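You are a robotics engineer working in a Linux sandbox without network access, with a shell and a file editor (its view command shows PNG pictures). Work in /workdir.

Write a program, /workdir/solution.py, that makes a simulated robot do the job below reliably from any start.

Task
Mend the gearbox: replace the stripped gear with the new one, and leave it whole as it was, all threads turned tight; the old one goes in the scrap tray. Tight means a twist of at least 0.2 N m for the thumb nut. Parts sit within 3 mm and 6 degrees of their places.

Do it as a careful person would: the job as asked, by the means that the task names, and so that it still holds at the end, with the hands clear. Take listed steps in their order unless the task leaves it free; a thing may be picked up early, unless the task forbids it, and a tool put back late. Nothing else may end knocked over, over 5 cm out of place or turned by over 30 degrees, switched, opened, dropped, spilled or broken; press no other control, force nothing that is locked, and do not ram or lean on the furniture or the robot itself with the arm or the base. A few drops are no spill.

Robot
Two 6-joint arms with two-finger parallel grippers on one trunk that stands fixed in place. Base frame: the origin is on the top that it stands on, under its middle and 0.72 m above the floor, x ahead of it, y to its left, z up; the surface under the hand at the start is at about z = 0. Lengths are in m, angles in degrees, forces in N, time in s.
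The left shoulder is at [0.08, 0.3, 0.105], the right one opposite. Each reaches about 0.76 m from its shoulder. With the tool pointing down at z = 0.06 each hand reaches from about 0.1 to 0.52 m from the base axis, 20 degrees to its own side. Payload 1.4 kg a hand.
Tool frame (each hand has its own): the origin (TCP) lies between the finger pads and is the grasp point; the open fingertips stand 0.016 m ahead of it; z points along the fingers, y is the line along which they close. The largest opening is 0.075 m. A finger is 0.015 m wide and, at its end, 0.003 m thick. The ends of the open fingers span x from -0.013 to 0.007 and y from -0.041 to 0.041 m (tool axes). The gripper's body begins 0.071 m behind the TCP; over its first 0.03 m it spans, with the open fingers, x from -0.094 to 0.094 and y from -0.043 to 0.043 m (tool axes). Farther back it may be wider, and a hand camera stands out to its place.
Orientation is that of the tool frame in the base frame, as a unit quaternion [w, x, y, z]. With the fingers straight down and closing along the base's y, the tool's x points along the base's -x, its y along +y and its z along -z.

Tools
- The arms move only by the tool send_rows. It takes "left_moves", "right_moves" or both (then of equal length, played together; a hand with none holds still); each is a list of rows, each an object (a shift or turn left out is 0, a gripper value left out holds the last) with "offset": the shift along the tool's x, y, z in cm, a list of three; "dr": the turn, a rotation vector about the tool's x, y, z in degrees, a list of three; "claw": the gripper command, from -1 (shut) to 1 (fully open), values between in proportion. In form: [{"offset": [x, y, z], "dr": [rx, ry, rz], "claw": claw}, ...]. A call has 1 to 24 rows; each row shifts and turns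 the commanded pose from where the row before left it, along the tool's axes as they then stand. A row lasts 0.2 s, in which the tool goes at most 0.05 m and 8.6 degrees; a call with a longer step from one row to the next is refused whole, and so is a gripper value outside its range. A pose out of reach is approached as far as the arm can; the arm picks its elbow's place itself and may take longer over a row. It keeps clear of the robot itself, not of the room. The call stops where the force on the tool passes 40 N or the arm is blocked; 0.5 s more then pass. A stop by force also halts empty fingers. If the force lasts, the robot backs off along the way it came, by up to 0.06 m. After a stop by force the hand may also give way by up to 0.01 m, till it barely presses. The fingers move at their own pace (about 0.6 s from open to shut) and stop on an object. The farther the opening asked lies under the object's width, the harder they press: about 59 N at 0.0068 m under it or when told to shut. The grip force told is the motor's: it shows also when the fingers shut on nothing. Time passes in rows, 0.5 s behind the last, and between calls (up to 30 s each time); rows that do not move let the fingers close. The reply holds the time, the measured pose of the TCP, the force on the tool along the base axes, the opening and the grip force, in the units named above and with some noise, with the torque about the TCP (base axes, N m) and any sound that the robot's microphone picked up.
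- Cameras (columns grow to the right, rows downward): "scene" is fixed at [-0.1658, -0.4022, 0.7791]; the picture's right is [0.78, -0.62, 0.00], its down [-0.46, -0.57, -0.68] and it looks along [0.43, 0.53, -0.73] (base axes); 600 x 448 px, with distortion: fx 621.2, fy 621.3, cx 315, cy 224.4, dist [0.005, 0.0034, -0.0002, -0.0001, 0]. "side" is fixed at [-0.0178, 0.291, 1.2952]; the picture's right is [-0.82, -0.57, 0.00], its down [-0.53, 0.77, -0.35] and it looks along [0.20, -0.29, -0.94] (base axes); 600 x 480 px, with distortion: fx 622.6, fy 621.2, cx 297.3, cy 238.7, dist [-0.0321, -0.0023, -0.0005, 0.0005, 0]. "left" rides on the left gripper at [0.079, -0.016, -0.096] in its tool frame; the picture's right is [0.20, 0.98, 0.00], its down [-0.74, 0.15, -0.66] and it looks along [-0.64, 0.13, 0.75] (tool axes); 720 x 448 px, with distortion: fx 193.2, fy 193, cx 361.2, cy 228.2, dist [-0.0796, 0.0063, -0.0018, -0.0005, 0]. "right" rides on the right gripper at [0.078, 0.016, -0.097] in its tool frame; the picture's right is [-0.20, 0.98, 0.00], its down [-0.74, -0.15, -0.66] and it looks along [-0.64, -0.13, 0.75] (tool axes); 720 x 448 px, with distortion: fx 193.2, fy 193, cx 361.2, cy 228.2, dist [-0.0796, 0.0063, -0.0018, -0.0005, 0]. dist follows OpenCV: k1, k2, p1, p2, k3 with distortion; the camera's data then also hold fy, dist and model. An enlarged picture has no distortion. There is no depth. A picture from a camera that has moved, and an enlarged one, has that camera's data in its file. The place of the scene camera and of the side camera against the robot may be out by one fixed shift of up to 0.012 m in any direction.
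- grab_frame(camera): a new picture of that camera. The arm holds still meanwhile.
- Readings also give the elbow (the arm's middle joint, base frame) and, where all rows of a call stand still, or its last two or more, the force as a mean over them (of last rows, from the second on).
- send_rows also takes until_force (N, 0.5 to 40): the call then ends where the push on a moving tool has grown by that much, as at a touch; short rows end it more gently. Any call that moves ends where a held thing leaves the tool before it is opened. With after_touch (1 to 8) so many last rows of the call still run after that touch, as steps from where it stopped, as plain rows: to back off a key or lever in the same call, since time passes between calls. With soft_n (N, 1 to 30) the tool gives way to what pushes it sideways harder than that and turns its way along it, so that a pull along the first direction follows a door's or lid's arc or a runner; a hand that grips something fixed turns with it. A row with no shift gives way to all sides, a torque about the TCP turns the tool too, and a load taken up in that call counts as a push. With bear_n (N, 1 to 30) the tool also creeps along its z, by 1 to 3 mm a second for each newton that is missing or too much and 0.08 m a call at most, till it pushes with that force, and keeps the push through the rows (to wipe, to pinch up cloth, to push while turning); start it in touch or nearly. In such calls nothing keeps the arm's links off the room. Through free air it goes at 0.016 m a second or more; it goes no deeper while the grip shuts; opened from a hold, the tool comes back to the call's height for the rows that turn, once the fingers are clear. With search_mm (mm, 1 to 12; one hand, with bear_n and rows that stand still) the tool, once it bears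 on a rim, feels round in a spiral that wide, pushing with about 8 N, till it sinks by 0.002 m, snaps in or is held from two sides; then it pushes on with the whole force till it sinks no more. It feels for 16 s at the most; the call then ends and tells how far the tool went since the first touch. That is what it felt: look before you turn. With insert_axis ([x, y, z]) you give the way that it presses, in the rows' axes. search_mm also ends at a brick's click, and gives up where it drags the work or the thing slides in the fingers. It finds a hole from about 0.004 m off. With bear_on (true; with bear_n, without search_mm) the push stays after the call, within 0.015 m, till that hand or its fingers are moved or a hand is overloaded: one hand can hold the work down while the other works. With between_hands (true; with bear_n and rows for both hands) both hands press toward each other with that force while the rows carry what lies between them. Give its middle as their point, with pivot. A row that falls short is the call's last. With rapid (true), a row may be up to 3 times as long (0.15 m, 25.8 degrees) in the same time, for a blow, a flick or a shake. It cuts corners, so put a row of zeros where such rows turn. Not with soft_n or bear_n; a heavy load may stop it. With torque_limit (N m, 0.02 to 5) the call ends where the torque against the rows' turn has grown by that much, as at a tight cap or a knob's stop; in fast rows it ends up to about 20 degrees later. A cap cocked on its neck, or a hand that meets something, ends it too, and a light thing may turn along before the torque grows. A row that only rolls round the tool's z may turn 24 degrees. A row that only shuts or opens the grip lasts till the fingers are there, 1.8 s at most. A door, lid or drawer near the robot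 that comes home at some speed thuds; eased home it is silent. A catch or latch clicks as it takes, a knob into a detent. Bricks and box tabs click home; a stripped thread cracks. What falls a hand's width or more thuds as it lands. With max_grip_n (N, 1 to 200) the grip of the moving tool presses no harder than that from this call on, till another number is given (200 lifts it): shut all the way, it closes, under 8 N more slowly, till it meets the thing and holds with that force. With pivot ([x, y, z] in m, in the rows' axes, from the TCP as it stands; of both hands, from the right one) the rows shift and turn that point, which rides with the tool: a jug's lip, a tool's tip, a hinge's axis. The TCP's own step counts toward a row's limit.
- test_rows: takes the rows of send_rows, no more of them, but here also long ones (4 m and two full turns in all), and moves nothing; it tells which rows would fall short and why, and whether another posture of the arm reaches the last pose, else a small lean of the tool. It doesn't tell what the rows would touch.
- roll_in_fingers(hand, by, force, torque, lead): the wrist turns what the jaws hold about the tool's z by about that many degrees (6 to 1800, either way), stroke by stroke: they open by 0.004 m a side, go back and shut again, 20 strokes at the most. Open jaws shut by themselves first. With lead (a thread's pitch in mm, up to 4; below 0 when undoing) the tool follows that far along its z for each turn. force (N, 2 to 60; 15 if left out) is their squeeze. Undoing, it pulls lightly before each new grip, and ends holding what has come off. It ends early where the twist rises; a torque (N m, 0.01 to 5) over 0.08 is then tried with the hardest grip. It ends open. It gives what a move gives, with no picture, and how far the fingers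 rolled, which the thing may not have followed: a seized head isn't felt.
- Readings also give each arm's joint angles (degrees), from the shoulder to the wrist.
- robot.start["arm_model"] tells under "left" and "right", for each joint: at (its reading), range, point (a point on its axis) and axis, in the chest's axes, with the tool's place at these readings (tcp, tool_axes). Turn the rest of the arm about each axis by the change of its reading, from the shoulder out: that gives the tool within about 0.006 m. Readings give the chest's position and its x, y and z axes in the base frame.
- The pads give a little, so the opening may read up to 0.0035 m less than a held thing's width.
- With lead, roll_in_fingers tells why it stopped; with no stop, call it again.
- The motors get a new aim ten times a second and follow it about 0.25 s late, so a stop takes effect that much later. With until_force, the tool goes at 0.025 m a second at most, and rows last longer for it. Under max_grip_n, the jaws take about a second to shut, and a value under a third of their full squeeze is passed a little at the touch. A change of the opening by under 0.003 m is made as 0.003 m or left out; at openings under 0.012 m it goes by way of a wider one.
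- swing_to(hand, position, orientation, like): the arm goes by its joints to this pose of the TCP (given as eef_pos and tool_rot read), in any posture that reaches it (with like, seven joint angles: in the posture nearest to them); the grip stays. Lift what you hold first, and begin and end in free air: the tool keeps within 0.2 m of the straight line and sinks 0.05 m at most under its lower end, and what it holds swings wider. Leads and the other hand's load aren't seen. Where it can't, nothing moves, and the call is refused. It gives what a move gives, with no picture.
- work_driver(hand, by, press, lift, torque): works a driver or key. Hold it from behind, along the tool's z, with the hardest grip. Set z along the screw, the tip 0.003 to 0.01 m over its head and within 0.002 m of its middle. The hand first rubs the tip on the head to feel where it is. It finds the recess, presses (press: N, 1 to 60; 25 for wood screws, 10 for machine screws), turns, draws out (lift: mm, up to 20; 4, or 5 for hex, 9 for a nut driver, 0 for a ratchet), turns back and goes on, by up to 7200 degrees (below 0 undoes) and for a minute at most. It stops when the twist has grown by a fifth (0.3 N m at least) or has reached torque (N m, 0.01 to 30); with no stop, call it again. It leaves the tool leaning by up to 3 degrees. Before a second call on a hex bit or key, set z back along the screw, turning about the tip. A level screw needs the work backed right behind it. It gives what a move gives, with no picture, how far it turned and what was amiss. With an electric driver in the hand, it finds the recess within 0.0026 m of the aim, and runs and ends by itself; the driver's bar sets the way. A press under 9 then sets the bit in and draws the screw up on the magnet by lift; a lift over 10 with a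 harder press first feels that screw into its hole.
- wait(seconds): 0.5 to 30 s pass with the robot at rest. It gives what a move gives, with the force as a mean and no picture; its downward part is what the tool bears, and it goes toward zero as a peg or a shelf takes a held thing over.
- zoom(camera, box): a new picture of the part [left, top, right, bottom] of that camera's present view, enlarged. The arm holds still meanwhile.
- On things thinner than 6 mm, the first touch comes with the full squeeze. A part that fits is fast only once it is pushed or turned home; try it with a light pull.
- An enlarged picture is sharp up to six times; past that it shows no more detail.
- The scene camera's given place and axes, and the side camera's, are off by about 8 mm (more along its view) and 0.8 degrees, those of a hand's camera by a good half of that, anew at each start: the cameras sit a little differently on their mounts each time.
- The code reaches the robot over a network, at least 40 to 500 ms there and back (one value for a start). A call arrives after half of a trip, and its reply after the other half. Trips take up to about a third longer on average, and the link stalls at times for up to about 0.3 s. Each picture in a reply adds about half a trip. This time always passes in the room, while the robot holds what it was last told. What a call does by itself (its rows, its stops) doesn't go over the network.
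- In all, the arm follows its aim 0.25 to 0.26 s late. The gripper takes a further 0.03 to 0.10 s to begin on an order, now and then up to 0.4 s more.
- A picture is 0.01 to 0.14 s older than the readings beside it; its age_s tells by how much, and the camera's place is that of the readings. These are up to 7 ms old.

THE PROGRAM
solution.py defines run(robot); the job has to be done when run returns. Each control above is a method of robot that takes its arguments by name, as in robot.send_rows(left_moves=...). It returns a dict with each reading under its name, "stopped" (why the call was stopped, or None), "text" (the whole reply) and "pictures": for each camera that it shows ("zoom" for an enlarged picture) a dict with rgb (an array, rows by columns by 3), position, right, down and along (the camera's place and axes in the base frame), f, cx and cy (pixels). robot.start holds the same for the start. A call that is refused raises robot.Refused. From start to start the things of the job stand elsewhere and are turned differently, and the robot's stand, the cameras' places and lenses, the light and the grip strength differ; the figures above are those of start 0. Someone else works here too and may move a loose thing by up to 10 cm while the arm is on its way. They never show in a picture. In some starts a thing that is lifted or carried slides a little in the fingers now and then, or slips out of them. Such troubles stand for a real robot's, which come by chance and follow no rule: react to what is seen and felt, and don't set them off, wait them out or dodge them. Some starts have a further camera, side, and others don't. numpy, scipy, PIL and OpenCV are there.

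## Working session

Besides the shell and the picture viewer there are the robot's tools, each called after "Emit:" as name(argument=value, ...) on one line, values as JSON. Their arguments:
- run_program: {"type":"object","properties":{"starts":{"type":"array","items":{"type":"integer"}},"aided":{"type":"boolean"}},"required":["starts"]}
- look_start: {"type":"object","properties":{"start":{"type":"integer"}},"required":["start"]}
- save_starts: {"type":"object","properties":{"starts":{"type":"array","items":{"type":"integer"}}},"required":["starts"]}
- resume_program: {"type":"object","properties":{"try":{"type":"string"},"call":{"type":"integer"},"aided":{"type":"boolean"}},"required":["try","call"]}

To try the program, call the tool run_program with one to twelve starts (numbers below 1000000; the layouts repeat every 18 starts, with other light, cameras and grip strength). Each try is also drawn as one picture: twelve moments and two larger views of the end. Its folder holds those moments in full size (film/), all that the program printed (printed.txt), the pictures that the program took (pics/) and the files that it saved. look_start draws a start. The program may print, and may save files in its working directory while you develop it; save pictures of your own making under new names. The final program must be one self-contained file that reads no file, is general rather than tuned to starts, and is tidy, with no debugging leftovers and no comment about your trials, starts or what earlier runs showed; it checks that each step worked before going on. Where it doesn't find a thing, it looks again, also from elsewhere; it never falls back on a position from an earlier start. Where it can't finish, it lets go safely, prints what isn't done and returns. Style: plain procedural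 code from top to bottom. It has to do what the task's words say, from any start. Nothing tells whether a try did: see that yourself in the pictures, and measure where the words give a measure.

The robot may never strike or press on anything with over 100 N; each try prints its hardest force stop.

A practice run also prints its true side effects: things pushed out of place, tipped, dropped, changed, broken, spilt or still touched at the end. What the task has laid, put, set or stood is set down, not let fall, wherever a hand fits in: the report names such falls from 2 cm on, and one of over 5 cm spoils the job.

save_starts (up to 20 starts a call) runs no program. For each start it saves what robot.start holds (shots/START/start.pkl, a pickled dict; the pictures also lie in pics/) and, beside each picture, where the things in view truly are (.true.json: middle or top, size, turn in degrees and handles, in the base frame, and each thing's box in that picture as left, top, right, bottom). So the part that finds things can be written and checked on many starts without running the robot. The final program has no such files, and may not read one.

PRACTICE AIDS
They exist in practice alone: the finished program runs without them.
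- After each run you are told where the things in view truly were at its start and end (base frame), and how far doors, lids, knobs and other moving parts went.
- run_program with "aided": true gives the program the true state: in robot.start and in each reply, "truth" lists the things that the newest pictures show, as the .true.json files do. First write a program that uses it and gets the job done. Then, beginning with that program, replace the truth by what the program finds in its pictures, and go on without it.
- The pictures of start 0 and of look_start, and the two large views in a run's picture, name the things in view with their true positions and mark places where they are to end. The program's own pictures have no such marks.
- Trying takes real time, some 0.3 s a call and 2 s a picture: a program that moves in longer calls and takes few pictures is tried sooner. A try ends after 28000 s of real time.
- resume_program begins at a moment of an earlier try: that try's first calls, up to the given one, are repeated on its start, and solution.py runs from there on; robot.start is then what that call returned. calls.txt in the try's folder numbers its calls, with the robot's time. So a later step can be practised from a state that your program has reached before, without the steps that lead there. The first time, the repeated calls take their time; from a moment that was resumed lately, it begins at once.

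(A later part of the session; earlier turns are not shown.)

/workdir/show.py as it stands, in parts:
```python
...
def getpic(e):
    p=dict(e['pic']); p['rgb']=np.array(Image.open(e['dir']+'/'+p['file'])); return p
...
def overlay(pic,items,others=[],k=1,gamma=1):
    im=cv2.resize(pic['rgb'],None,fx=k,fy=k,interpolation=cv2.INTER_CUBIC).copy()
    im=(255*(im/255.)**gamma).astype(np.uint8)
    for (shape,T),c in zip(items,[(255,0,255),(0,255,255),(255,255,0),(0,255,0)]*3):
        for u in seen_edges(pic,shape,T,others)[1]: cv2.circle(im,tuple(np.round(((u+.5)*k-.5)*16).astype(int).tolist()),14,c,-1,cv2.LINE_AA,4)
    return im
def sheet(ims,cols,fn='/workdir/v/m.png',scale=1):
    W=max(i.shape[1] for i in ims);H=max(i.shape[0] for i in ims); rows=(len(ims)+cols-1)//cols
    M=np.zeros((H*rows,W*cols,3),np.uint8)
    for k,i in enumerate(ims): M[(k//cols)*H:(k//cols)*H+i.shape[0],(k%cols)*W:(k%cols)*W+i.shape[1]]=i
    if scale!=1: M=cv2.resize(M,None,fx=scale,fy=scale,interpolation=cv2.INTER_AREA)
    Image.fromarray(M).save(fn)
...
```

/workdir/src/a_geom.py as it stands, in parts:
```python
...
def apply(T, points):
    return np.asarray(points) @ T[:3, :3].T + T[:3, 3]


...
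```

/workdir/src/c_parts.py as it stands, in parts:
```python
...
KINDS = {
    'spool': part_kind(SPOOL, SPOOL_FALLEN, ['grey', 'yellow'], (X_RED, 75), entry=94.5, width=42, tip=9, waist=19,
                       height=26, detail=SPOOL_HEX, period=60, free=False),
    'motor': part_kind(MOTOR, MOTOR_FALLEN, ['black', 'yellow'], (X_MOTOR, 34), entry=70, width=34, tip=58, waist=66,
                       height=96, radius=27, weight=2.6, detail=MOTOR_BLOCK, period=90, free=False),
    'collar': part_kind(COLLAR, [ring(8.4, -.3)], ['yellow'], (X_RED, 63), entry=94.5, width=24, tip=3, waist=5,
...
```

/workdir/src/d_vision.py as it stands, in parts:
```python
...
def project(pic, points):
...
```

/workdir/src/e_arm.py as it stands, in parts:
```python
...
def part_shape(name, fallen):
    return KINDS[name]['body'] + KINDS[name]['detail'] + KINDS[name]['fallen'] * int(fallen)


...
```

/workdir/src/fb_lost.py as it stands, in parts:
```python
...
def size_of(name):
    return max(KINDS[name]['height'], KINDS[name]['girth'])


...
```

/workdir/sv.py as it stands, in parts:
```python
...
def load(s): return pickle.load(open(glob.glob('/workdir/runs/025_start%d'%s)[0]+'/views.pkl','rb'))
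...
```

```bash
cd /workdir && cat src/h_fit.py src/j_main.py
```

```text
# ---------------------------------------------------------------- fitting a part into the gearbox

def line_up(world, arm, spin, height):
    """Holds the part squarely over its seat. The cover hides the gearbox, which is first seen from beside it."""
    cover = arm['holds'] == 'cover'
    if cover:
        T = over_seat(world, arm, spin, height + .006)
        aside = box_pose(world)[:3, 1] * np.sign(box_pose(world)[:2, 1] @ (arm['point'][0, :2] - T[:2, 3]))
        travel(world, arm, shift(*.04 * aside) @ T)
        check_box(world, arm)
    travel(world, arm, over_seat(world, arm, spin, height + .003))
    check_hand(world, arm)
    for attempt in range(6):
        look_at_box(world, arm, widen=False) if cover else check_box(world, arm)
        miss = untwist(shift(yaw=-spin) @ off_seat(world, arm))
        say('line up', arm['holds'], miss * UNIT)
        if np.linalg.norm(miss[:2]) < .0008 and np.linalg.norm(miss[3:]) < (.5 if cover else 1.2) * DEG or attempt == 5:
            return
        settle(world, arm, over_seat(world, arm, spin, height))


def bear_down(world, arm, spins, force, tremor=0.):
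    """Pushes the held part down where it is, while turning it through these spins."""
    sync(world, arm)
    height = off_seat(world, arm)[2, 3]
    route = pushing(arm, [over_seat(world, arm, spin, height) for spin in spins], force)
    if tremor:
        route = route + quiver(tremor, len(route) - 1)
    play(world, arm, route, lead=not tremor)
    say('bear', np.max(force), untwist(off_seat(world, arm)) * UNIT, arm['force'])


def lower_to(world, arm, spin, end):
    """Lowers the held part step by step; gives the height over its seat at which it stopped."""
    for _ in range(12):
        aim = max(end, off_seat(world, arm)[2, 3] - .01)
        glide(world, arm, over_seat(world, arm, spin, aim), pace=.02)
        height = off_seat(world, arm)[2, 3]
        say('lower', aim * 1000, untwist(shift(yaw=-spin) @ off_seat(world, arm)) * UNIT, arm['force'])
        if aim == end or height - aim > .004:
            break
    return height


def feel_for_mesh(world, arm, spin, swing):
    """Lifts the part off what it rests on, sets it down turned by swing and turns it back under a light push."""
    height = off_seat(world, arm)[2, 3]
    glide(world, arm, over_seat(world, arm, spin, height + .003), over_seat(world, arm, spin + swing, height + .003),
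          over_seat(world, arm, spin + swing, height - .004), pace=.025)
    bear_down(world, arm, spin + swing * np.linspace(1, 0, 10), 4., .3 * DEG)


def aim_anew(world, arm, spin):
    """Lifts the part just off what it rests on, and centres it there."""
    height = off_seat(world, arm)[2, 3] + .005
    glide(world, arm, over_seat(world, arm, spin, height), pace=.03)
    for _ in range(3):
        settle(world, arm, over_seat(world, arm, spin, height), DEG, 10)
        check_box(world, arm)
        if np.linalg.norm(off_seat(world, arm)[:2, 3]) < .001:
            return


def slide_on(world, arm, spin, end=0.):
    """Brings the held part over its pin or into its hole, and down to the height end."""
    name = arm['holds']
    entry = KINDS[name]['entry'] - KINDS[name]['seat'][2, 3]
    near = end + (.004 if name in SNAPPING else .002)
    for _ in range(4):
        line_up(world, arm, spin, entry + .005)
        height = lower_to(world, arm, spin, end - .003)
        turned, shaken = spin, False
        for swing, nudge in np.array([(8, 0), (-16, 1.5), (23, -1.5), (-11, 0), (15, 3), (-8, -3), (12, 0)]) * DEG:
            if height < near or height > entry - .002:
                break
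            shaken = name == 'cover' or height < near + .0022 and not shaken
            if shaken:
                bear_down(world, arm, [turned] * 10, 6., .5 * DEG)
            elif name != 'motor' or height > .0078:
                feel_for_mesh(world, arm, spin, swing)
            if name == 'motor' and not shaken and off_seat(world, arm)[2, 3] > near:
                turned = spin + nudge
                aim_anew(world, arm, turned)
            height = lower_to(world, arm, turned, end - .003)
        if height < near:
            return turned
        draw_off(world, arm)
    raise Setback('the %s does not go on' % name)


def press_home(world, arm, spin):
    """Pushes ever harder till the part snaps in; tells whether that was heard."""
    world['heard'], force = '', 2
    while force < 30 and 'snap' not in world['heard']:
        bear_down(world, arm, [spin] * 6, np.linspace(force, force + 4, 6))
        force += 4
    bear_down(world, arm, [spin] * 4, np.linspace(force, 2, 4))
    return 'snap' in world['heard']


def let_go(world, arm, rise=0.):
    name = arm['holds']
    world['parts'][name].update(where='box', rise=rise)
    arm['holds'] = None
    glide(world, arm, tool_pose(arm), pace=.05)
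    set_jaws(world, arm, KINDS[name]['width'] + .012)


def check_seat(world, arm, name):
    """Draws the open fingers off the part, and marks it as home if it is seen down on its seat."""
    part, kind = world['parts'][name], KINDS[name]
    set_jaws(world, arm, kind['width'] + .016)
    go(world, arm, raised(aim_of(arm), kind['height'] - kind['tip'] + .014), pace=.06)
    box_may_have_moved(world, .001)
    if not look_at_seat(world, arm, name):
        lose(world, name, 'the %s is not seen on its seat')
    if part['rise'] < .0018:
        part.update(placed='box', rise=0.)


def screw_down(world, arm, name):
    """Runs the nut down its thread in long strokes, then tightens it in short ones that feel the twist."""
    part = world['parts'][name]
    low, high = stroke_of(world, arm, name)
    say('stroke', low / DEG, high / DEG)
    idle, twists, yaw = [.07], [], low
    for _ in range(60 + int(50 / (high - low))):
        if yaw - low < 16 * DEG:
            regrip_nut(world, arm, name, high)
            yaw, box_yaw = high, world['state'][26]
        free = 2 * np.pi * (part['rise'] - .0006) / PITCH
        snug = bool(twists) and max(twists[-2:]) > .1
        step = min(yaw - low, max(free, 3 * DEG if snug else 14 * DEG))
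        sink = PITCH * step / (2 * np.pi)
        stopped = False
        if step > 15 * DEG:
            swing_round(world, arm, name, yaw, yaw - DEG, force=3.)
            stopped = swing_round(world, arm, name, yaw - DEG, yaw - step, -sink, 3., torque_limit=.3)
            idle += [] if stopped else [arm['torque'][2]]
        else:
            swing_round(world, arm, name, yaw, yaw - step, -sink, 3.)
            twists.append(arm['torque'][2] - np.median(idle))
        say('turned', step / DEG, (tool_yaw(arm) - yaw + step) / DEG, arm['torque'][2], stopped, twists[-1:])
        part['rise'] -= sink
        yaw = low if stopped else yaw - step
        if snug and step < 4 * DEG:
            box_may_have_moved(world, .002)
            dragged = not look_at_box(world, arm) or abs(wrap(world['state'][26] - box_yaw)) > 2.5 * DEG
            if np.mean(twists[-2:]) > (.26 if dragged else .38) or len(twists) > 7 and np.median(twists[-8:]) > .28:
                glide(world, arm, tool_pose(arm))
                return
            if dragged:
                break
    raise Setback('the %s is not tight' % name)


def put_in_box(world, arm):
    name = arm['holds']
    if name in NUTS:
        start = over_nut(world, name, stroke_of(world, arm, name)[1])
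        slide_on(world, arm, yaw_of(inv(seat_pose(world, name)) @ start @ world['parts'][name]['in hand']), THREAD)
        let_go(world, arm, THREAD - .0005)
        screw_down(world, arm, name)
        return check_seat(world, arm, name)
    spin = yaw_of(inv(seat_pose(world, name)) @ plan_put(world, arm, seat_pose(world, name)))
    if name == 'blue gear':
        spin -= wrap(spin + world['parts'][name]['spin'], 12 * DEG)
    spin = slide_on(world, arm, spin)
    if name in SNAPPING:
        if not press_home(world, arm, spin):
            check_box(world, arm)
            check_hand(world, arm)
            if off_seat(world, arm)[2, 3] > .001:
                raise Setback('the %s does not snap in' % name)
    else:
        bear_down(world, arm, [spin] * 8, 5., .3 * DEG)
    world['parts'][name]['spin'] += spin - wrap(spin, 90 * DEG) * (name == 'motor')
    let_go(world, arm)
    check_seat(world, arm, name)


def read_shaft(world, arm):
    """Sets the spool's turn to that of the output shaft's flats."""
    part = world['parts']['spool']
    take_turn(world, arm)
    away = seat_pose(world, 'spool')[:2, 3] - arm['point'][0, :2]
    for swivel in (0, .6, -.6):
        T = pointing_down(*seat_pose(world, 'spool')[:2, 3], over_box(world), np.arctan2(away[1], away[0]) + swivel)
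        travel(world, arm, T, .06)
        check_box(world, arm)
        flats = shaft_turn(world, arm)
        say('shaft', flats, part['spin'])
        if flats is not None:
            part['spin'] += wrap(flats - part['spin'], 60 * DEG)
            return


# ---------------------------------------------------------------- the job

STRIP = ('spool', 'motor', 'collar') + NUTS + ('cover', 'spacer', 'blue gear')
BUILD = ('new gear', 'blue gear', 'spacer', 'cover') + NUTS + ('collar', 'motor', 'spool')
STEPS = [(name, 'table') for name in STRIP] + [('stripped gear', 'tray')] + [(name, 'box') for name in BUILD]


def has_arrived(world, name, place):
    part = world['parts'][name]
    if place == 'tray':
        inside = np.abs(apply(inv(world['tray']), waist_of(name, part['T']))) < [.05, .03, .04]
        return part['where'] == 'table' and inside.all()
    return part['where'] == part['placed'] == place and not is_tipped(part_pose(world, name))


def park(world, name, onward=None):
    cost, arm, grasp, spot = plan_parking(world, name, onward)
    if cost > 2 * HOPELESS:
        raise NoWay('no hand can take the %s to a free place' % name)
    say('PARK', name, arm['hand'], cost, spot[:2, 3] * 1000, tilt_of(grasp @ inv(pointing_down(0, 0, 0))) / DEG)
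    take(world, arm, name, grasp)
    stand_on(world, arm, spot)


def advance(world, name, place):
    """One move of a part toward its place; where no arm can do it alone, it goes by way of the table."""
    start = part_pose(world, name)
    if tilt_of(start) > 35 * DEG:
        return stand_up(world, name)
    if place == 'table' or is_tipped(start):
        return park(world, name)
    goal = seat_pose(world, name) if place == 'box' else raised(world['tray'], .004)
    cost, arm, grasp = plan_move(world, name, start, goal)
    say('MOVE', name, place, arm and arm['hand'], cost, arm and tilt_of(grasp @ inv(pointing_down(0, 0, 0))) / DEG)
    if cost > HOPELESS or cost > 22 and name not in NUTS and plan_parking(world, name, goal)[0] < cost:
        return park(world, name, goal)
    if name in NUTS and world['parts'][name]['where'] == 'box':
        reach_for_nut(world, arm, name, stroke_of(world, arm, name)[1])
        screw_down(world, arm, name)
        return check_seat(world, arm, name)
    if name == 'spool':
        read_shaft(world, arm)
    take(world, arm, name, grasp)
    put_in_box(world, arm) if place == 'box' else put_in_tray(world, arm)


def back_off(world):
    """Lifts each hand straight up, an empty one with its fingers open."""
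    for arm in world['arms'].values():
        if arm['holds'] and np.linalg.norm(off_seat(world, arm)[:2, 3]) < .008:
            draw_off(world, arm)
        T = tool_pose(arm)
        if T[2, 3] < .16:
            if not arm['holds']:
                set_jaws(world, arm, min(.075, arm['opening'] + .012))
            height = np.clip(T[2, 3] + .05, 0, .16)
            lost_aim(arm)
            glide(world, arm, raised(T, height - T[2, 3]), pace=.05)


def empty_hands(world):
    """Puts whatever a hand holds on a free place of the table."""
    for arm in world['arms'].values():
        name = arm['holds']
        if name:
            part = world['parts'][name]
            part['T'] = tool_pose(arm) @ part['in hand']
            look_in_hand(world, arm)
            goals = [(cost, plan_put(world, arm, T)) for cost, T in free_spots(world, name, [arm['hand']])]
            goals = [(cost + end_costs(world, arm, name, T, [inv(part['in hand'])])[0], T) for cost, T in goals]
            cost, goal = min(goals, key=lambda goal: goal[0], default=(np.inf, None))
            stand_on(world, arm, goal) if cost < 2 * HOPELESS else put_up(world, arm)


def take_stock(world, name):
    """Forgets what has barred the way, and looks at the table and the part afresh."""
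    for arm in world['arms'].values():
        arm['barred'] = []
    map_table(world, tour_of_table(world))
    if world['parts'][name]['where'] == 'table':
        world['parts'][name]['where'] = 'lost'


def bring(world, name, place):
    """Works on one part until it is in its place, taking stock after each setback."""
    trouble = None
    for _ in range(14):
        try:
            if trouble:
                back_off(world)
            if world['gearbox'] == 'lost':
                find_box(world)
            empty_hands(world)
            if isinstance(trouble, NoWay):
                take_stock(world, name)
            if world['parts'][name]['where'] == 'lost':
                find_part(world, name)
            if has_arrived(world, name, place):
                return
            advance(world, name, place)
            trouble = None
        except Setback as setback:
            trouble = setback
            say('SETBACK', setback)
    raise Unfinished(trouble or 'the %s does not stay in its place' % name)


def keep_room_for_cover(world):
    bare = dict(world, parts={name: part for name, part in world['parts'].items() if name not in STRIP[:5]})
    world['kept for cover'] = plan_parking(bare, 'cover')[3]


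def withdraw(world):
    """Leaves both hands empty, open and clear of the work."""
    for action in (back_off, empty_hands):
        try:
            action(world)
        except (Setback, Unfinished) as trouble:
            print('While letting go:', trouble)
    for arm in world['arms'].values():
        try:
            travel(world, arm, rest_pose(arm), None if arm['holds'] else .075, .17)
        except Setback as trouble:
            print('While withdrawing:', trouble)


def run(robot):
    world = new_world(robot)
    steps = list(STEPS)
    try:
        survey(world)
        if world['parts']['new gear']['where'] == 'lost':
            find_part(world, 'new gear')
        keep_room_for_cover(world)
        while steps:
            bring(world, *steps[0])
            if steps.pop(0)[0] == 'cover':
                world['kept for cover'] = None
        print('The gearbox is mended, and the stripped gear lies in the scrap tray.')
    except (Setback, Unfinished, robot.Refused) as trouble:
        print('Stopped: %s. Not done: %s.' % (trouble, ', '.join('%s to the %s' % step for step in steps)))
    withdraw(world)
```

```bash
cd /workdir && cat dev/debug.py dev/full.py dev/drops.py dev/d2.py; cat show.py; cat rs.sh st.sh tr.sh; cat ed.py
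```

```text
# ======== development hooks
import pickle, time, os
from PIL import Image
np.set_printoptions(precision=2, suppress=True, linewidth=200)
UNIT = np.array([1000] * 3 + [1 / DEG] * 3)
DBG = {'n': 0, 'log': [], 'time': 0, 'pics': 0, 'text': ''}


def say(*a):
    with open('trace.txt', 'a') as f:
        print('[%d %.0fs]' % (DBG['n'], DBG['time']), *a, file=f)


def spy(robot, first=0):
    DBG['n'] = first

    class Spy:
        Refused = robot.Refused
        start = robot.start

        def __getattr__(self, name):
            def method(**k):
                DBG['n'] += 1
                try:
                    r = getattr(robot, name)(**k)
                except robot.Refused as e:
                    say('REFUSED', name, e)
                    raise
                DBG['time'] = r.get('time', DBG['time'])
                DBG['text'] = r['text']
                extra = [l for l in r['text'].split('\n') if not l.startswith((' ', 'time', 'left_', 'right_', 'chest', 'taken', 'left joints', 'right joints'))]
                if r['stopped'] or any(extra) and name not in ('zoom', 'grab_frame'):
                    say(name, (r['stopped'] or '')[:110], '|'.join(extra)[:300])
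                for p in r.get('pictures', {}).values():
                    p['n'] = DBG['n']
                    p['file'] = 'p%04d.png' % DBG['n']
                    Image.fromarray(p['rgb']).save(p['file'], compress_level=1)
                DBG['log'].append({'n': DBG['n'], 'call': name, 'args': k, 'reply': {a: b for a, b in r.items() if a not in ('pictures', 'text')}})
                return r
            return method
    return Spy()


def lean(pic):
    return {k: v for k, v in pic.items() if k not in ('rgb', 'tones', 'grain', 'colours')}


_find_shape = find_shape


def find_shape(pic, shape, guesses, others, spread, span):
    import sys
    fit = _find_shape(pic, shape, guesses, others, spread, span)
    f = sys._getframe(1)
    who = f.f_code.co_name
    if who in ('fit_part', '<listcomp>') and (who == 'fit_part' or f.f_back.f_code.co_name == 'fit_part') or DBG.get('quiet'):
        return fit
    note_fit(who, pic, shape, fit, guesses)
    return fit


_fit_part = fit_part


def fit_part(pic, name, guess, *a, **k):
    import sys
    fit = _fit_part(pic, name, guess, *a, **k)
    f = sys._getframe(1)
    f = f.f_back if f.f_code.co_name == '<listcomp>' else f
    if not DBG.get('quiet'):
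        note_fit(f.f_code.co_name + ':' + name, pic, KINDS[name]['body'] + KINDS[name]['detail'], fit, [guess])
    return fit


def note_fit(who, pic, shape, fit, guesses):
    w = DBG.get('world')
    if 'n' in pic:
        say('  fit', who, 'p%d' % pic['n'], 'share %.2f good %d' % (fit['share'], fit['good']), untwist(inv(guesses[0]) @ fit['T']) * UNIT)
        DBG['log'].append({'n': DBG['n'], 'fit': who, 'shape': [f for f in shape], 'pic': lean(pic), 'T': fit['T'], 'guess': guesses[0], 'share': fit['share'], 'info': fit['info'],
                           'inbox': [n for n, p in w['parts'].items() if p['where'] == 'box'] if w else [],
                           'arms': {h: {k: (v.copy() if hasattr(v, 'copy') else v) for k, v in a.items() if k in ('q', 'offset', 'mount', 'opening', 'holds', 'sent')} for h, a in w['arms'].items()} if w else {},
                           'inhand': {n: p['in hand'].copy() for n, p in w['parts'].items() if p['where'] == 'hand'} if w else {},
                           'box': box_pose(w) if w else None})


def checkpoint(world, tag=''):
    say('CHECKPOINT', tag)
    pickle.dump({k: v for k, v in world.items() if k != 'robot'}, open('ck%d.pkl' % DBG['n'], 'wb'))


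def restore(robot, folder, n):
    world = pickle.load(open('/workdir/runs/%s/ck%d.pkl' % (folder, n), 'rb'))
    world['robot'] = spy(robot, n)
    DBG['world'] = world
    for a in world["arms"].values(): a.setdefault("lead", np.zeros(6)); a.setdefault("barred", [])
    return world


def snap(world, point, half=.07, camera='scene'):
    p = world['first'][camera]
    c = apply(inv(camera_pose(p)), point)
    u = project(p, c)
    h = half * p['f'] / c[2]
    world['robot'].zoom(camera=camera, box=[int(u[0] - h), int(u[1] - h * .75), int(u[0] + h), int(u[1] + h * .75)])
    say('  snap', camera)


def dump():
    pickle.dump(DBG['log'], open('log.pkl', 'wb'))


def note_examined(world, name, view, pic, place, others, by_box, fits):
    import sys
    things = obstacles(world, ['leaflet', 'tray'])
    for f in fits[:1] + [f for f in fits if abs(f['pose'][:3, 2] @ fits[0]['pose'][:3, 2]) < .9 or name not in ('collar', 'spacer') and f['pose'][:3, 2] @ fits[0]['pose'][:3, 2] < .9][:1]:
        T = f['pose']
        say('  any way', name, 'p%d' % pic['n'], 'tilt %.0f share %.2f merit %.0f low %.0f clear %.0f colour %.2f' % (
            tilt_of(T) / DEG, f['share'], f['merit'], heights_of(name, T)[0] * 1000, 1000 * clearance(T, KINDS[name]['body'], things), colour_share(view, name, T, others)), T[:3, 3] * 1000)
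    truth = [t for e in DBG['log'][-40:] if 'reply' in e and e['n'] == view['pic']['n'] for t in e['reply'].get('truth') or []]
    DBG['log'].append({'n': DBG['n'], 'examined': name, 'view': lean(view['pic']), 'pic': lean(pic), 'camera': view_pose(view), 'place': place, 'others': others,
                       'by_box': by_box, 'T': fits[0]['T'], 'truth': truth, 'hiding': view['hiding']})


_bring, _run, _new_world = bring, run, new_world


def bring(world, name, place):
    say('=====', name, place)
    checkpoint(world, '%s %s' % (name, place))
    _bring(world, name, place)


def new_world(robot):
    DBG['world'] = _new_world(robot)
    return DBG['world']


def run(robot):
    try:
        _run(spy(robot))
    except Exception:
        import traceback; say(traceback.format_exc())
    finally:
        dump()


TRUE_NAMES = {'spool': 'spool', 'motor': 'winch motor', 'collar': 'shaft collar', 'cover': 'gearbox cover', 'spacer': 'spacer',
              'blue gear': 'blue gear', 'stripped gear': 'stripped gear', 'new gear': 'gear', NUTS[0]: 'thumb nut', NUTS[1]: 'thumb nut'}


def truth_now(world):
    world['robot'].grab_frame(camera='scene')
    return DBG['log'][-1]['reply'].get('truth', [])


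def true_thing(world, name, near, truth):
    known = [part_pose(world, n)[:2, 3] for n, p in world['parts'].items() if n != name and TRUE_NAMES[n] == TRUE_NAMES[name] and p['where'] != 'lost']
    if name == 'spacer':
        known.append((box_pose(world) @ shift(X_BLUE * MM))[:2, 3])
    c = [t for t in truth if t['name'] == TRUE_NAMES[name] and 'centre' in t and all(np.linalg.norm(t['centre'][:2] - k) > .014 for k in known)]
    return min(c, key=lambda t: np.linalg.norm(t['centre'][:2] - near[:2]), default=None)


def drop_it(world, arm, goal, rng, lean=0.):
    """Carries toward goal and opens the fingers on the way."""
    name = arm['holds']
    part = world['parts'][name]
    end = raised(plan_put(world, arm, goal), .018) @ inv(part['in hand'])
    start = aim_of(arm)
    share = rng.uniform(.25, .9)
    q = inverse(arm, [start, end])[0]
    mid = tool_at(arm, q[0] + (q[1] - q[0]) * share)
    mid[:3, 3] = start[:3, 3] + share * (end[:3, 3] - start[:3, 3])
    mid[2, 3] = max(start[2, 3], .13)
    go(world, arm, raised(start, max(0, .13 - start[2, 3])), mid @ twist([0, 0, 0, 0, lean, 0]))
    part['where'], part['T'], arm['holds'] = 'lost', tool_pose(arm) @ part['in hand'], None
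    way = (end[:3, 3] - start[:3, 3]) * [1, 1, 0]
    glide(world, arm, shift(*way / np.linalg.norm(way) * .03) @ aim_of(arm), claw=claw_for(KINDS[name]['width'] + .02), pace=.1)
    call(world, 'wait', seconds=3)
    say('DROPPED', name, part['T'][:3, 3] * 1000, lean / DEG)


def run(robot):
    """Drops each part once on its way, and lets the program put things right."""
    rng = np.random.default_rng(int(abs(robot.start['left_eef_pos'][0] * 1e4 + robot.start['right_eef_pos'][2] * 3e4)))
    DBG['quiet'] = True
    try:
        world = DBG['world'] = new_world(spy(robot))
        survey(world)
        keep_room_for_cover(world)
        for name, place in DROPPED:
            say('=====', name)
            part = world['parts'][name]
            try:
                if part['where'] == 'lost':
                    find_part(world, name)
                cost, arm, grasp, spot = plan_parking(world, name)
                take(world, arm, name, grasp)
                drop_it(world, arm, spot, rng, rng.choice([0, .3, .6]) * (name != 'cover'))
                t = true_thing(world, name, part['T'][:3, 3], truth_now(world))
                say('TRUTH', name, t and (t['centre'], t['tilt'], t['foot_top_z']))
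            except Setback as e:
                say('SETBACK', e)
                back_off(world)
            checkpoint(world, name)
            try:
                bring(world, name, place)
            except Unfinished as e:
                say('UNFINISHED', e)
                back_off(world)
                if any(a['holds'] for a in world['arms'].values()) or part['where'] == 'box':
                    break
            t = true_thing(world, name, part['T'][:3, 3], truth_now(world))
            say('RESULT', name, part['where'], t and (t['centre'], t['tilt'], t['foot_top_z']))
            if name == 'cover':
                world['kept for cover'] = None
    except Exception:
        import traceback; say(traceback.format_exc())
    finally:
        dump()


DROPPED = [('new gear', 'table')] + STEPS[:9]
"""show.py run n... : overlays of logged fits (with the current models)"""
import sys,glob,pickle
exec(''.join(open(f).read() for f in sorted(glob.glob('/workdir/src/*.py'))))
from PIL import Image
np.set_printoptions(precision=2,suppress=True,linewidth=200)
UNIT=np.array([1000]*3+[1/DEG]*3)
def rundir(r): return glob.glob('/workdir/runs/%s*'%r)[0]
def fits(r):
    d=rundir(r); out=[]
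    for e in pickle.load(open(d+'/log.pkl','rb')):
        if 'fit' in e: e['dir']=d; out.append(e)
    return out
def getpic(e):
    p=dict(e['pic']); p['rgb']=np.array(Image.open(e['dir']+'/'+p['file'])); return p
def shape_of(e):
    if 'shape' in e: return e['shape']
    if ':' in e['fit']:
        k=KINDS[e['fit'].split(':')[1]]; return k['body']+k['detail']
    s=list(BASE)
    for n in e['inbox']: s+=seated(KINDS[n]['body'],KINDS[n]['seat'])
    return s
def overlay(pic,items,others=[],k=1,gamma=1):
    im=cv2.resize(pic['rgb'],None,fx=k,fy=k,interpolation=cv2.INTER_CUBIC).copy()
    im=(255*(im/255.)**gamma).astype(np.uint8)
    for (shape,T),c in zip(items,[(255,0,255),(0,255,255),(255,255,0),(0,255,0)]*3):
        for u in seen_edges(pic,shape,T,others)[1]: cv2.circle(im,tuple(np.round(((u+.5)*k-.5)*16).astype(int).tolist()),14,c,-1,cv2.LINE_AA,4)
    return im
def sheet(ims,cols,fn='/workdir/v/m.png',scale=1):
    W=max(i.shape[1] for i in ims);H=max(i.shape[0] for i in ims); rows=(len(ims)+cols-1)//cols
    M=np.zeros((H*rows,W*cols,3),np.uint8)
    for k,i in enumerate(ims): M[(k//cols)*H:(k//cols)*H+i.shape[0],(k%cols)*W:(k%cols)*W+i.shape[1]]=i
    if scale!=1: M=cv2.resize(M,None,fx=scale,fy=scale,interpolation=cv2.INTER_AREA)
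    Image.fromarray(M).save(fn)
def rectify(pic,T,mode,x,half,lo,hi,k=10,z=0,grid=5):
    """T part->camera. mode 'side': plane through axis facing the camera; 'top': plane z"""
    eye=inv(T)[:3,3]; a=np.arctan2(eye[1],eye[0]-x*MM); s=np.array([-np.sin(a),np.cos(a),0])
    U,V=np.meshgrid((np.arange(2*half*k)+.5)/k-half,hi-(np.arange((hi-lo)*k)+.5)/k)
    P=(np.array([x,0,0])+U[...,None]*s+V[...,None]*np.array([0,0,1.])) if mode=='side' else np.dstack([U+x,V,0*U+z])
    uv=project(pic,apply(T,P*MM)).astype(np.float32)
    im=cv2.remap(pic['rgb'],uv[...,0],uv[...,1],cv2.INTER_CUBIC)
    im=(255*(im/255.)**.65).astype(np.uint8); g=im.copy()
    for v in range(int(np.ceil(lo/grid))*grid,hi,grid):
        cv2.line(g,(0,(hi-v)*k),(2*half*k,(hi-v)*k),(0,255,255),1); cv2.putText(im,str(v),(0,(hi-v)*k-1),0,.4,(255,0,255),1);cv2.putText(g,str(v),(0,(hi-v)*k-1),0,.4,(255,0,255),1)
    for u in range(-(half//grid)*grid,half,grid):
        cv2.line(g,((u+half)*k,0),((u+half)*k,(hi-lo)*k),(0,255,255) if u else (255,0,0),1)
    return cv2.addWeighted(im,.75,g,.25,0)
if __name__=='__main__':
    F=fits(sys.argv[1]); ims=[]
    for n in sys.argv[2:]:
        es=[e for e in F if e['pic']['n']==int(n)]
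        if es:
            last={e['fit']:e for e in es}
            ims.append(overlay(getpic(es[0]),[(shape_of(e),e['T']) for e in last.values()],gamma=.8))
        else: ims.append(np.array(Image.open(rundir(sys.argv[1])+'/p%04d.png'%int(n))))
        cv2.putText(ims[-1],n,(3,14),0,.5,(255,255,255),1)
    sheet(ims,2 if len(ims)>1 else 1)
#!/bin/bash
# rs.sh run : the story of the rescues
for d in /workdir/runs/${1}*; do echo "## $(basename $d)"; grep -e '=====' -e TRUTH -e RESULT -e SETBACK -e UNFIN -e FOUND -e 'PICK UP' -e 'PUT UP' -e Error -e 'File' -e '] grip' ${2:+-e "$2"} $d/trace.txt | sed -e 's/\(\.[0-9][0-9]\)[0-9]\{3,\}/\1/g' -e 's/ [0-9]*s\]/]/' | cut -c1-140; done
#!/bin/bash
# st.sh run : one block per start with the notable events
for d in /workdir/runs/${1}*; do echo "## $(basename $d) last: $(grep '=====' $d/trace.txt | tail -1)"; grep -B${2:-0} -e SETBACK -e REFUSED -e Error -e 'left the tool' -e thud -e crack $d/trace.txt | cut -c1-150 | head -${3:-8}; done
#!/bin/bash
# tr.sh [run prefix] : trace without the noise
R=$(ls -d /workdir/runs/${1}* | tail -1); echo $R; grep -v -e 'CHECKPOINT $' -e 'zoom ' -e '^\[[0-9 s]*\] send_rows *$' $R/trace.txt | cut -c1-${2:-170}
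def sub(f,a,b,n=1):
    f='/workdir/src/'+f if '/' not in f else f
    s=open(f).read(); assert s.count(a)>=1,(f,a)
    assert n==0 or s.count(a)==1,('many',f,a)
    open(f,'w').write(s.replace(a,b))
```

```bash
cd /workdir && cat dr.py; cat t10.py | head -60; ls runs | tail -20; df -h /workdir | tail -1; du -sh runs
```

```text
exec(open('/workdir/show.py').read().split("if __name__")[0])
def say(*a): pass
def records(pattern='037_*',name='*'):
    out=[]
    for f in sorted(glob.glob('/workdir/runs/%s/drop_%s.pkl'%(pattern,name))):
        r=pickle.load(open(f,'rb')); r['dir']=f.rsplit('/',1)[0]; r['tag']=r['dir'][-3:]; out.append(r)
    return out
def pic_of(r,v):
    return getpic({'pic':v['pic'],'dir':r['dir']})
"""tune model parameters on pictures of known attitude"""
exec(open('/workdir/t9.py').read().split("if __name__=='__main__':\n  ims")[0])
def cases(names,tilts):
    out=[]
    for n in names:
        for r in records(name=n):
            t=r['truth']
            if t and t['tilt'] in tilts and abs(t['centre'][2])<.03:
                w=pickle.loads(r['world'])
                for v,z in zip(r['views'],r['zooms']):
                    B=spots_of_colour(w,pic_of(r,v),v['camera'],v['hiding'],r['name'],r['last'])
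                    p=min(B,key=lambda b:np.linalg.norm(b[1]-t['centre'][:2]))[1]
                    out.append({'pic':pic_of(r,z),'cam':z['camera'],'tilt':t['tilt'],'p':p,'tag':r['tag'],'name':r['name'],'hand':z['others'][:1]})
    return out
def start(c,shape,period):
    H=KINDS[c['name']]['height']; eye=c['cam'][:3,3]; p=np.r_[c['p'],.01]; m=eye+(p-eye)*(H/2-eye[2])/(p[2]-eye[2])
    G=[inv(c['cam'])@pose(turn([0,c['tilt']*DEG,0]),m)@shift(z=-H/2,yaw=k*period/4) for k in range(4)]
    f=find_shape(c['pic'],shape,G,c['hand'],[.01,.01,.002,.02,.02,.3],.008); c['T']=f['T']; return f
def value(C,shape):
    F=[fit_edges(c['pic'],shape,c['T'],c['hand'],c['T'],[.003,.003,.001,.01,.01,.1],(5,3)) for c in C]
    return np.mean([f['share'] for f in F]),F
def tune(C,make,P,period,steps=(.4,.2)):
    for c in C: start(c,make(P),period)
    best,F=value(C,make(P)); print(best)
    for st in steps:
        for k in P:
            for d in (st,-st):
                while True:
                    Q=dict(P); Q[k]=round(P[k]+d*(4 if k[0] in 'a' else 1.5 if k[0]=='z' else .5),2); v,G=value(C,make(Q))
                    if v>best+.0005: best,P,F=v,Q,G
                    else: break
        print(round(best,3),P,flush=True)
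    return P,F
def tiles(C,F,shape,fn,half=70):
    ims=[]
    for c,f in zip(C,F):
        im=overlay(c['pic'],[(shape,f['T'])],k=3,gamma=.8); u=(project(c['pic'],apply(f['T'],[0,0,KINDS[c['name']]['height']/2]))*3).astype(int)
        ims.append(cv2.resize(cv2.getRectSubPix(im,(6*half,6*half),(float(u[0]),float(u[1]))),(400,400),interpolation=cv2.INTER_AREA)); cv2.putText(ims[-1],'%s %.2f'%(c['tag'],f['share']),(3,14),0,.5,(255,255,255),1)
    sheet(ims,4,fn)
if __name__=='__main__':
  if sys.argv[1]=='nut':
    C=cases(['nut_by_the_motor','nut_by_the_spool'],(180,))
    def make(P): return [toothed(((0,P['rt']),(P['a'],P['rv']),(22.5-P['a'],P['rv'])),16,P['zl'],1.2),toothed(((0,P['rt']),(P['a'],P['rv']),(22.5-P['a'],P['rv'])),16,P['zt'],1.2),ring(P['rb'],P['zb'],count=64),ring(P['rh'],0,count=24),drum(12.2,5,13.9),drum(7.9,.5,5)]
    P,F=tune(C,make,dict(rt=13.6,rv=12.4,a=7,zl=5,zt=14,rb=8.1,zb=0,rh=3.5),22.5*DEG)
    tiles(C[::2][:8],F[::2],make(P),'/workdir/v/m.png')
  else:
    C=cases(['spool'],(180,))
    def make(P): return [ring(P['r'],P['z0'],count=64),ring(P['r'],P['z1']),ring(P['r'],P['z2']),ring(P['r'],P['z3']),line(circle(P['h'],0,count=6),1.,True),drum(20.8,19,25.4),drum(20.8,.5,3.),drum(17,3.5,19)]
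    P,F=tune(C,make,dict(r=21,z0=0,z1=3.4,z2=18.6,z3=25.7,h=6.8),60*DEG)
    tiles(C[:8],F,make(P),'/workdir/v/m2.png',110)
036_start88
036_start89
036_start90
036_start91
036_start92
036_start93
037_start200
037_start201
037_start202
037_start203
037_start204
037_start205
037_start206
037_start212
038_start0
039_start0
040_start0
041_start217
041_start220
041_start223
/dev/vda        252G   11G   72G  13% /
8.5G	runs
```

```bash
cd /workdir && for d in runs/041*; do echo "## $d"; grep -e 'any way' -e '=====' -e TRUTH -e FOUND $d/trace.txt | sed -e 's/\(\.[0-9][0-9]\)[0-9]\{3,\}/\1/g' -e 's/ [0-9]*s\]/]/' | awk '/=====/{p=($3=="spool")} p' | cut -c1-130 | head -36; done
```

```text
## runs/041_start217
[99] ===== spool
[118] TRUTH spool ([0.152, 0.022, 0.013], 180, [0.0, 0.026])
[126]   any way spool p126 tilt 179 share 0.62 merit 81 low 2 clear 61 colour 0.97 [152.22  15.23  27.38]
[126]   any way spool p126 tilt 1 share 0.63 merit 68 low 1 clear 61 colour 0.97 [152.55  15.     1.21]
[126] FOUND spool [152.22  15.23  27.38] 179.17 0.62 80.81
[151]   any way spool p151 tilt 87 share 0.30 merit 2 low -2 clear 58 colour 0.53 [ 189.79 -126.3    19.43]
[151]   any way spool p151 tilt 93 share 0.27 merit -7 low -2 clear 57 colour 0.53 [ 204.08 -148.18   20.34]
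[159]   any way spool p159 tilt 23 share 0.38 merit 12 low -6 clear 46 colour 0.46 [ 198.54 -118.27    1.38]
[159]   any way spool p159 tilt 86 share 0.31 merit 4 low -2 clear 55 colour 0.53 [ 191.29 -125.15   18.63]
[166]   any way spool p166 tilt 90 share 0.72 merit 58 low -8 clear 0 colour 0.96 [160.83 138.14  13.6 ]
[166]   any way spool p166 tilt 89 share 0.45 merit 32 low -3 clear 0 colour 0.96 [141.7  155.96  18.26]
[166] FOUND spool [160.83 138.14  13.6 ] 90.26 0.71 58.17
[178]   any way spool p178 tilt 126 share 0.48 merit 40 low 14 clear 5 colour 0.66 [127.85 137.91  45.58]
[178]   any way spool p178 tilt 54 share 0.35 merit 11 low -7 clear -4 colour 0.79 [139.55 120.44   9.71]
[178] FOUND spool [127.85 137.91  45.58] 125.85 0.47 40.20
[188]   any way spool p188 tilt 124 share 0.51 merit 43 low 44 clear 8 colour 0.53 [116.31 130.36  76.06]
[188]   any way spool p188 tilt 121 share 0.45 merit 28 low 32 clear 13 colour 0.35 [128.23 136.07  62.95]
[188] FOUND spool [116.31 130.36  76.06] 124.26 0.50 42.71
[202]   any way spool p202 tilt 126 share 0.46 merit 37 low 15 clear 8 colour 0.70 [129.53 132.57  47.23]
[202]   any way spool p202 tilt 123 share 0.41 merit 24 low 27 clear 15 colour 0.51 [122.84 127.97  58.27]
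[202] FOUND spool [129.53 132.57  47.23] 126.36 0.45 36.69
[213]   any way spool p213 tilt 123 share 0.44 merit 32 low 37 clear 11 colour 0.56 [115.46 130.89  68.12]
[213]   any way spool p213 tilt 119 share 0.38 merit 17 low 10 clear 0 colour 0.41 [147.2  137.48  40.7 ]
[213] FOUND spool [ 96.57 123.67  95.11] 122.94 0.45 29.33
[244]   any way spool p244 tilt 126 share 0.46 merit 38 low 15 clear 6 colour 0.59 [127.44 137.34  46.53]
[244]   any way spool p244 tilt 54 share 0.31 merit 6 low 14 clear 6 colour 0.61 [114.07 121.46  30.75]
[244] FOUND spool [127.44 137.34  46.53] 126.04 0.46 38.07
[254]   any way spool p254 tilt 123 share 0.46 merit 38 low 15 clear 5 colour 0.71 [133.1  136.34  46.  ]
[254]   any way spool p254 tilt 120 share 0.43 merit 28 low 14 clear 0 colour 0.40 [144.91 141.63  45.15]
[254] FOUND spool [133.1  136.34  46.  ] 123.19 0.46 38.38
[265]   any way spool p265 tilt 124 share 0.51 merit 42 low 44 clear 7 colour 0.59 [118.19 130.65  75.75]
[265]   any way spool p265 tilt 55 share 0.38 merit 20 low 63 clear 19 colour 0.45 [ 80.98 117.16  79.94]
[265] FOUND spool [118.19 130.65  75.75] 124.35 0.50 42.27
[279]   any way spool p279 tilt 126 share 0.45 merit 36 low 15 clear 6 colour 0.75 [131.87 134.96  47.2 ]
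[279]   any way spool p279 tilt 121 share 0.47 merit 28 low 32 clear 14 colour 0.34 [128.76 138.44  62.81]
[279] FOUND spool [131.87 134.96  47.2 ] 125.65 0.45 35.74
## runs/041_start220
[103] ===== spool
[119] TRUTH spool ([0.321, -0.356, 0.013], 180, [0.0, 0.026])
[127]   any way spool p127 tilt 180 share 0.62 merit 62 low 0 clear 91 colour 0.77 [ 309.22 -423.42   25.65]
[127]   any way spool p127 tilt 0 share 0.57 merit 47 low -1 clear 92 colour 0.76 [ 309.24 -423.43   -0.6 ]
[127] FOUND spool [ 309.22 -423.42   25.65] 179.76 0.61 61.90
[152]   any way spool p152 tilt 87 share 0.36 merit 19 low 2 clear 100 colour 0.56 [ 364.24 -489.69   22.92]
[152]   any way spool p152 tilt 92 share 0.29 merit -2 low 2 clear 100 colour 0.58 [ 378.63 -468.16   23.67]
[160]   any way spool p160 tilt 86 share 0.36 merit 20 low 0 clear 100 colour 0.56 [ 364.31 -488.27   20.95]
[160]   any way spool p160 tilt 95 share 0.30 merit 1 low -0 clear 100 colour 0.61 [ 378.89 -466.78   22.93]
[164]   any way spool p164 tilt 58 share 0.89 merit 57 low 14 clear -1 colour 0.50 [ 315.6  -259.36   31.27]
[164]   any way spool p164 tilt 120 share 0.62 merit 24 low 12 clear -2 colour 0.50 [ 293.92 -267.63   43.29]
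[164] FOUND spool [ 315.6  -259.36   31.27] 58.41 0.88 57.21
[172]   any way spool p172 tilt 64 share 0.52 merit 36 low 15 clear -2 colour 0.92 [ 305.91 -272.54   33.08]
[172]   any way spool p172 tilt 116 share 0.39 merit 18 low 13 clear -1 colour 0.91 [ 312.21 -295.78   42.9 ]
[172] FOUND spool [ 305.91 -272.54   33.08] 63.70 0.52 36.02
[190]   any way spool p190 tilt 58 share 0.87 merit 53 low 16 clear -1 colour 0.00 [ 316.   -256.66   33.57]
[190]   any way spool p190 tilt 120 share 0.58 merit 18 low 10 clear -2 colour 0.50 [ 290.84 -262.1    41.1 ]
[194]   any way spool p194 tilt 83 share 0.37 merit 20 low 2 clear 100 colour 0.63 [ 365.47 -493.63   22.69]
[194]   any way spool p194 tilt 29 share 0.31 merit 2 low 2 clear 100 colour 0.59 [ 381.76 -487.7    11.82]
[207]   any way spool p207 tilt 91 share 0.44 merit 43 low -0 clear 100 colour 0.86 [ 362.97 -501.94   20.9 ]
[207]   any way spool p207 tilt 89 share 0.44 merit 33 low -0 clear 100 colour 0.85 [ 379.7  -481.77   20.72]
[216]   any way spool p216 tilt 60 share 0.82 merit 51 low 17 clear -1 colour 0.00 [ 317.73 -257.48   35.06]
[216]   any way spool p216 tilt 119 share 0.55 merit 20 low 14 clear -3 colour 0.47 [ 294.   -263.86   44.25]
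[260]   any way spool p260 tilt 154 share 0.55 merit 11 low 1 clear -7 colour 0.91 [ 295.89 -172.71   32.98]
[260]   any way spool p260 tilt 87 share 0.47 merit 6 low 0 clear -7 colour 0.91 [ 302.33 -178.04   21.24]
[268]   any way spool p268 tilt 29 share 0.23 merit -9 low 20 clear -1 colour 0.84 [262.61 -63.09  29.46]
[268]   any way spool p268 tilt 93 share 0.25 merit -14 low 15 clear 1 colour 0.98 [268.75 -72.85  36.89]
[269]   any way spool p269 tilt 117 share 0.30 merit -4 low 46 clear -3 colour 0.82 [ 272.29 -108.98   76.31]
[269]   any way spool p269 tilt 150 share 0.24 merit -9 low 69 clear -1 colour 0.80 [269.02 -98.24 101.53]
[278]   any way spool p278 tilt 55 share 0.90 merit 46 low 19 clear -7 colour 0.00 [ 295.36 -161.41   36.1 ]
[278]   any way spool p278 tilt 124 share 0.66 merit 16 low 17 clear -8 colour 0.00 [ 273.34 -167.4    48.37]
[299]   any way spool p299 tilt 59 share 0.89 merit 55 low 16 clear -1 colour 0.00 [ 314.39 -253.5    33.73]
[299]   any way spool p299 tilt 121 share 0.47 merit 18 low 14 clear -3 colour 0.00 [ 292.37 -262.74   45.03]
[303]   any way spool p303 tilt 91 share 0.44 merit 41 low 0 clear 100 colour 0.91 [ 362.13 -502.49   21.65]
[303]   any way spool p303 tilt 89 share 0.44 merit 30 low 1 clear 100 colour 0.88 [ 378.86 -482.51   21.71]
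[316]   any way spool p316 tilt 90 share 0.44 merit 41 low 0 clear 100 colour 0.85 [ 363.22 -502.92   21.57]
## runs/041_start223
[220] ===== spool
[237] TRUTH spool ([0.418, -0.264, 0.013], 180, [0.0, 0.026])
[246]   any way spool p246 tilt 178 share 0.60 merit 77 low -4 clear 86 colour 0.86 [ 409.   -272.19   22.19]
[246]   any way spool p246 tilt 1 share 0.59 merit 62 low -4 clear 86 colour 0.86 [ 408.78 -273.     -4.27]
[246] FOUND spool [ 409.   -272.19   22.19] 178.43 0.60 77.15
[273]   any way spool p273 tilt 90 share 0.47 merit 43 low -2 clear 38 colour 0.70 [ 365.24 -299.58   18.62]
[273]   any way spool p273 tilt 90 share 0.37 merit 16 low -2 clear 38 colour 0.69 [ 364.89 -273.25   18.69]
[273] FOUND spool [ 365.24 -299.58   18.62] 90.34 0.47 42.69
[320]   any way spool p320 tilt 1 share 0.77 merit 97 low -4 clear 68 colour 0.93 [ 369.09 -301.72   -4.25]
[320]   any way spool p320 tilt 179 share 0.50 merit 50 low -4 clear 68 colour 0.96 [ 369.33 -301.29   21.85]
[320] FOUND spool [ 369.09 -301.72   -4.25] 1.04 0.77 97.16
```

```bash
cd /workdir && cat > ex.py <<'EOF'
exec(open('/workdir/show.py').read().split("if __name__")[0])
def say(*a): pass
def examined(pattern='041*', name=None):
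    out=[]
    for d in sorted(glob.glob('/workdir/runs/'+pattern)):
        for e in pickle.load(open(d+'/log.pkl','rb')):
            if 'examined' in e and (name is None or name in e['examined']):
                e['dir']=d; e['tag']=d.split('start')[1]; out.append(e)
    return out
def pick(E,tag,n): return [e for e in E if e['tag']==str(tag) and e['pic']['n']==n][0]
def crop(pic,im,T,name,k,half=None,size=420):
    c=apply(T,KINDS[name]['waist']); u=project(pic,c)*k; h=int((half or .75*size_of(name)+.004)*pic['f']/c[2]*k)
    return cv2.resize(cv2.getRectSubPix(im,(2*h,2*h),(float(u[0]),float(u[1]))),(size,size),interpolation=cv2.INTER_AREA)
EOF
cat > t14.py <<'EOF'
exec(open('/workdir/ex.py').read())
E=examined(name='spool'); ims=[]
for tag,n in ((217,151),(217,159),(220,152),(220,207),(223,273),(217,166),(220,164),(217,178)):
    e=pick(E,tag,n); p=getpic(e)
    ims.append(crop(p,overlay(p,[(part_shape('spool',True),e['T'])],e['others'],k=2,gamma=.8),e['T'],'spool',2)); cv2.putText(ims[-1],'%d %d'%(tag,n),(3,14),0,.5,(255,255,255),1)
sheet(ims,4)
EOF
python3 t14.py
```

```text
(no output)
```

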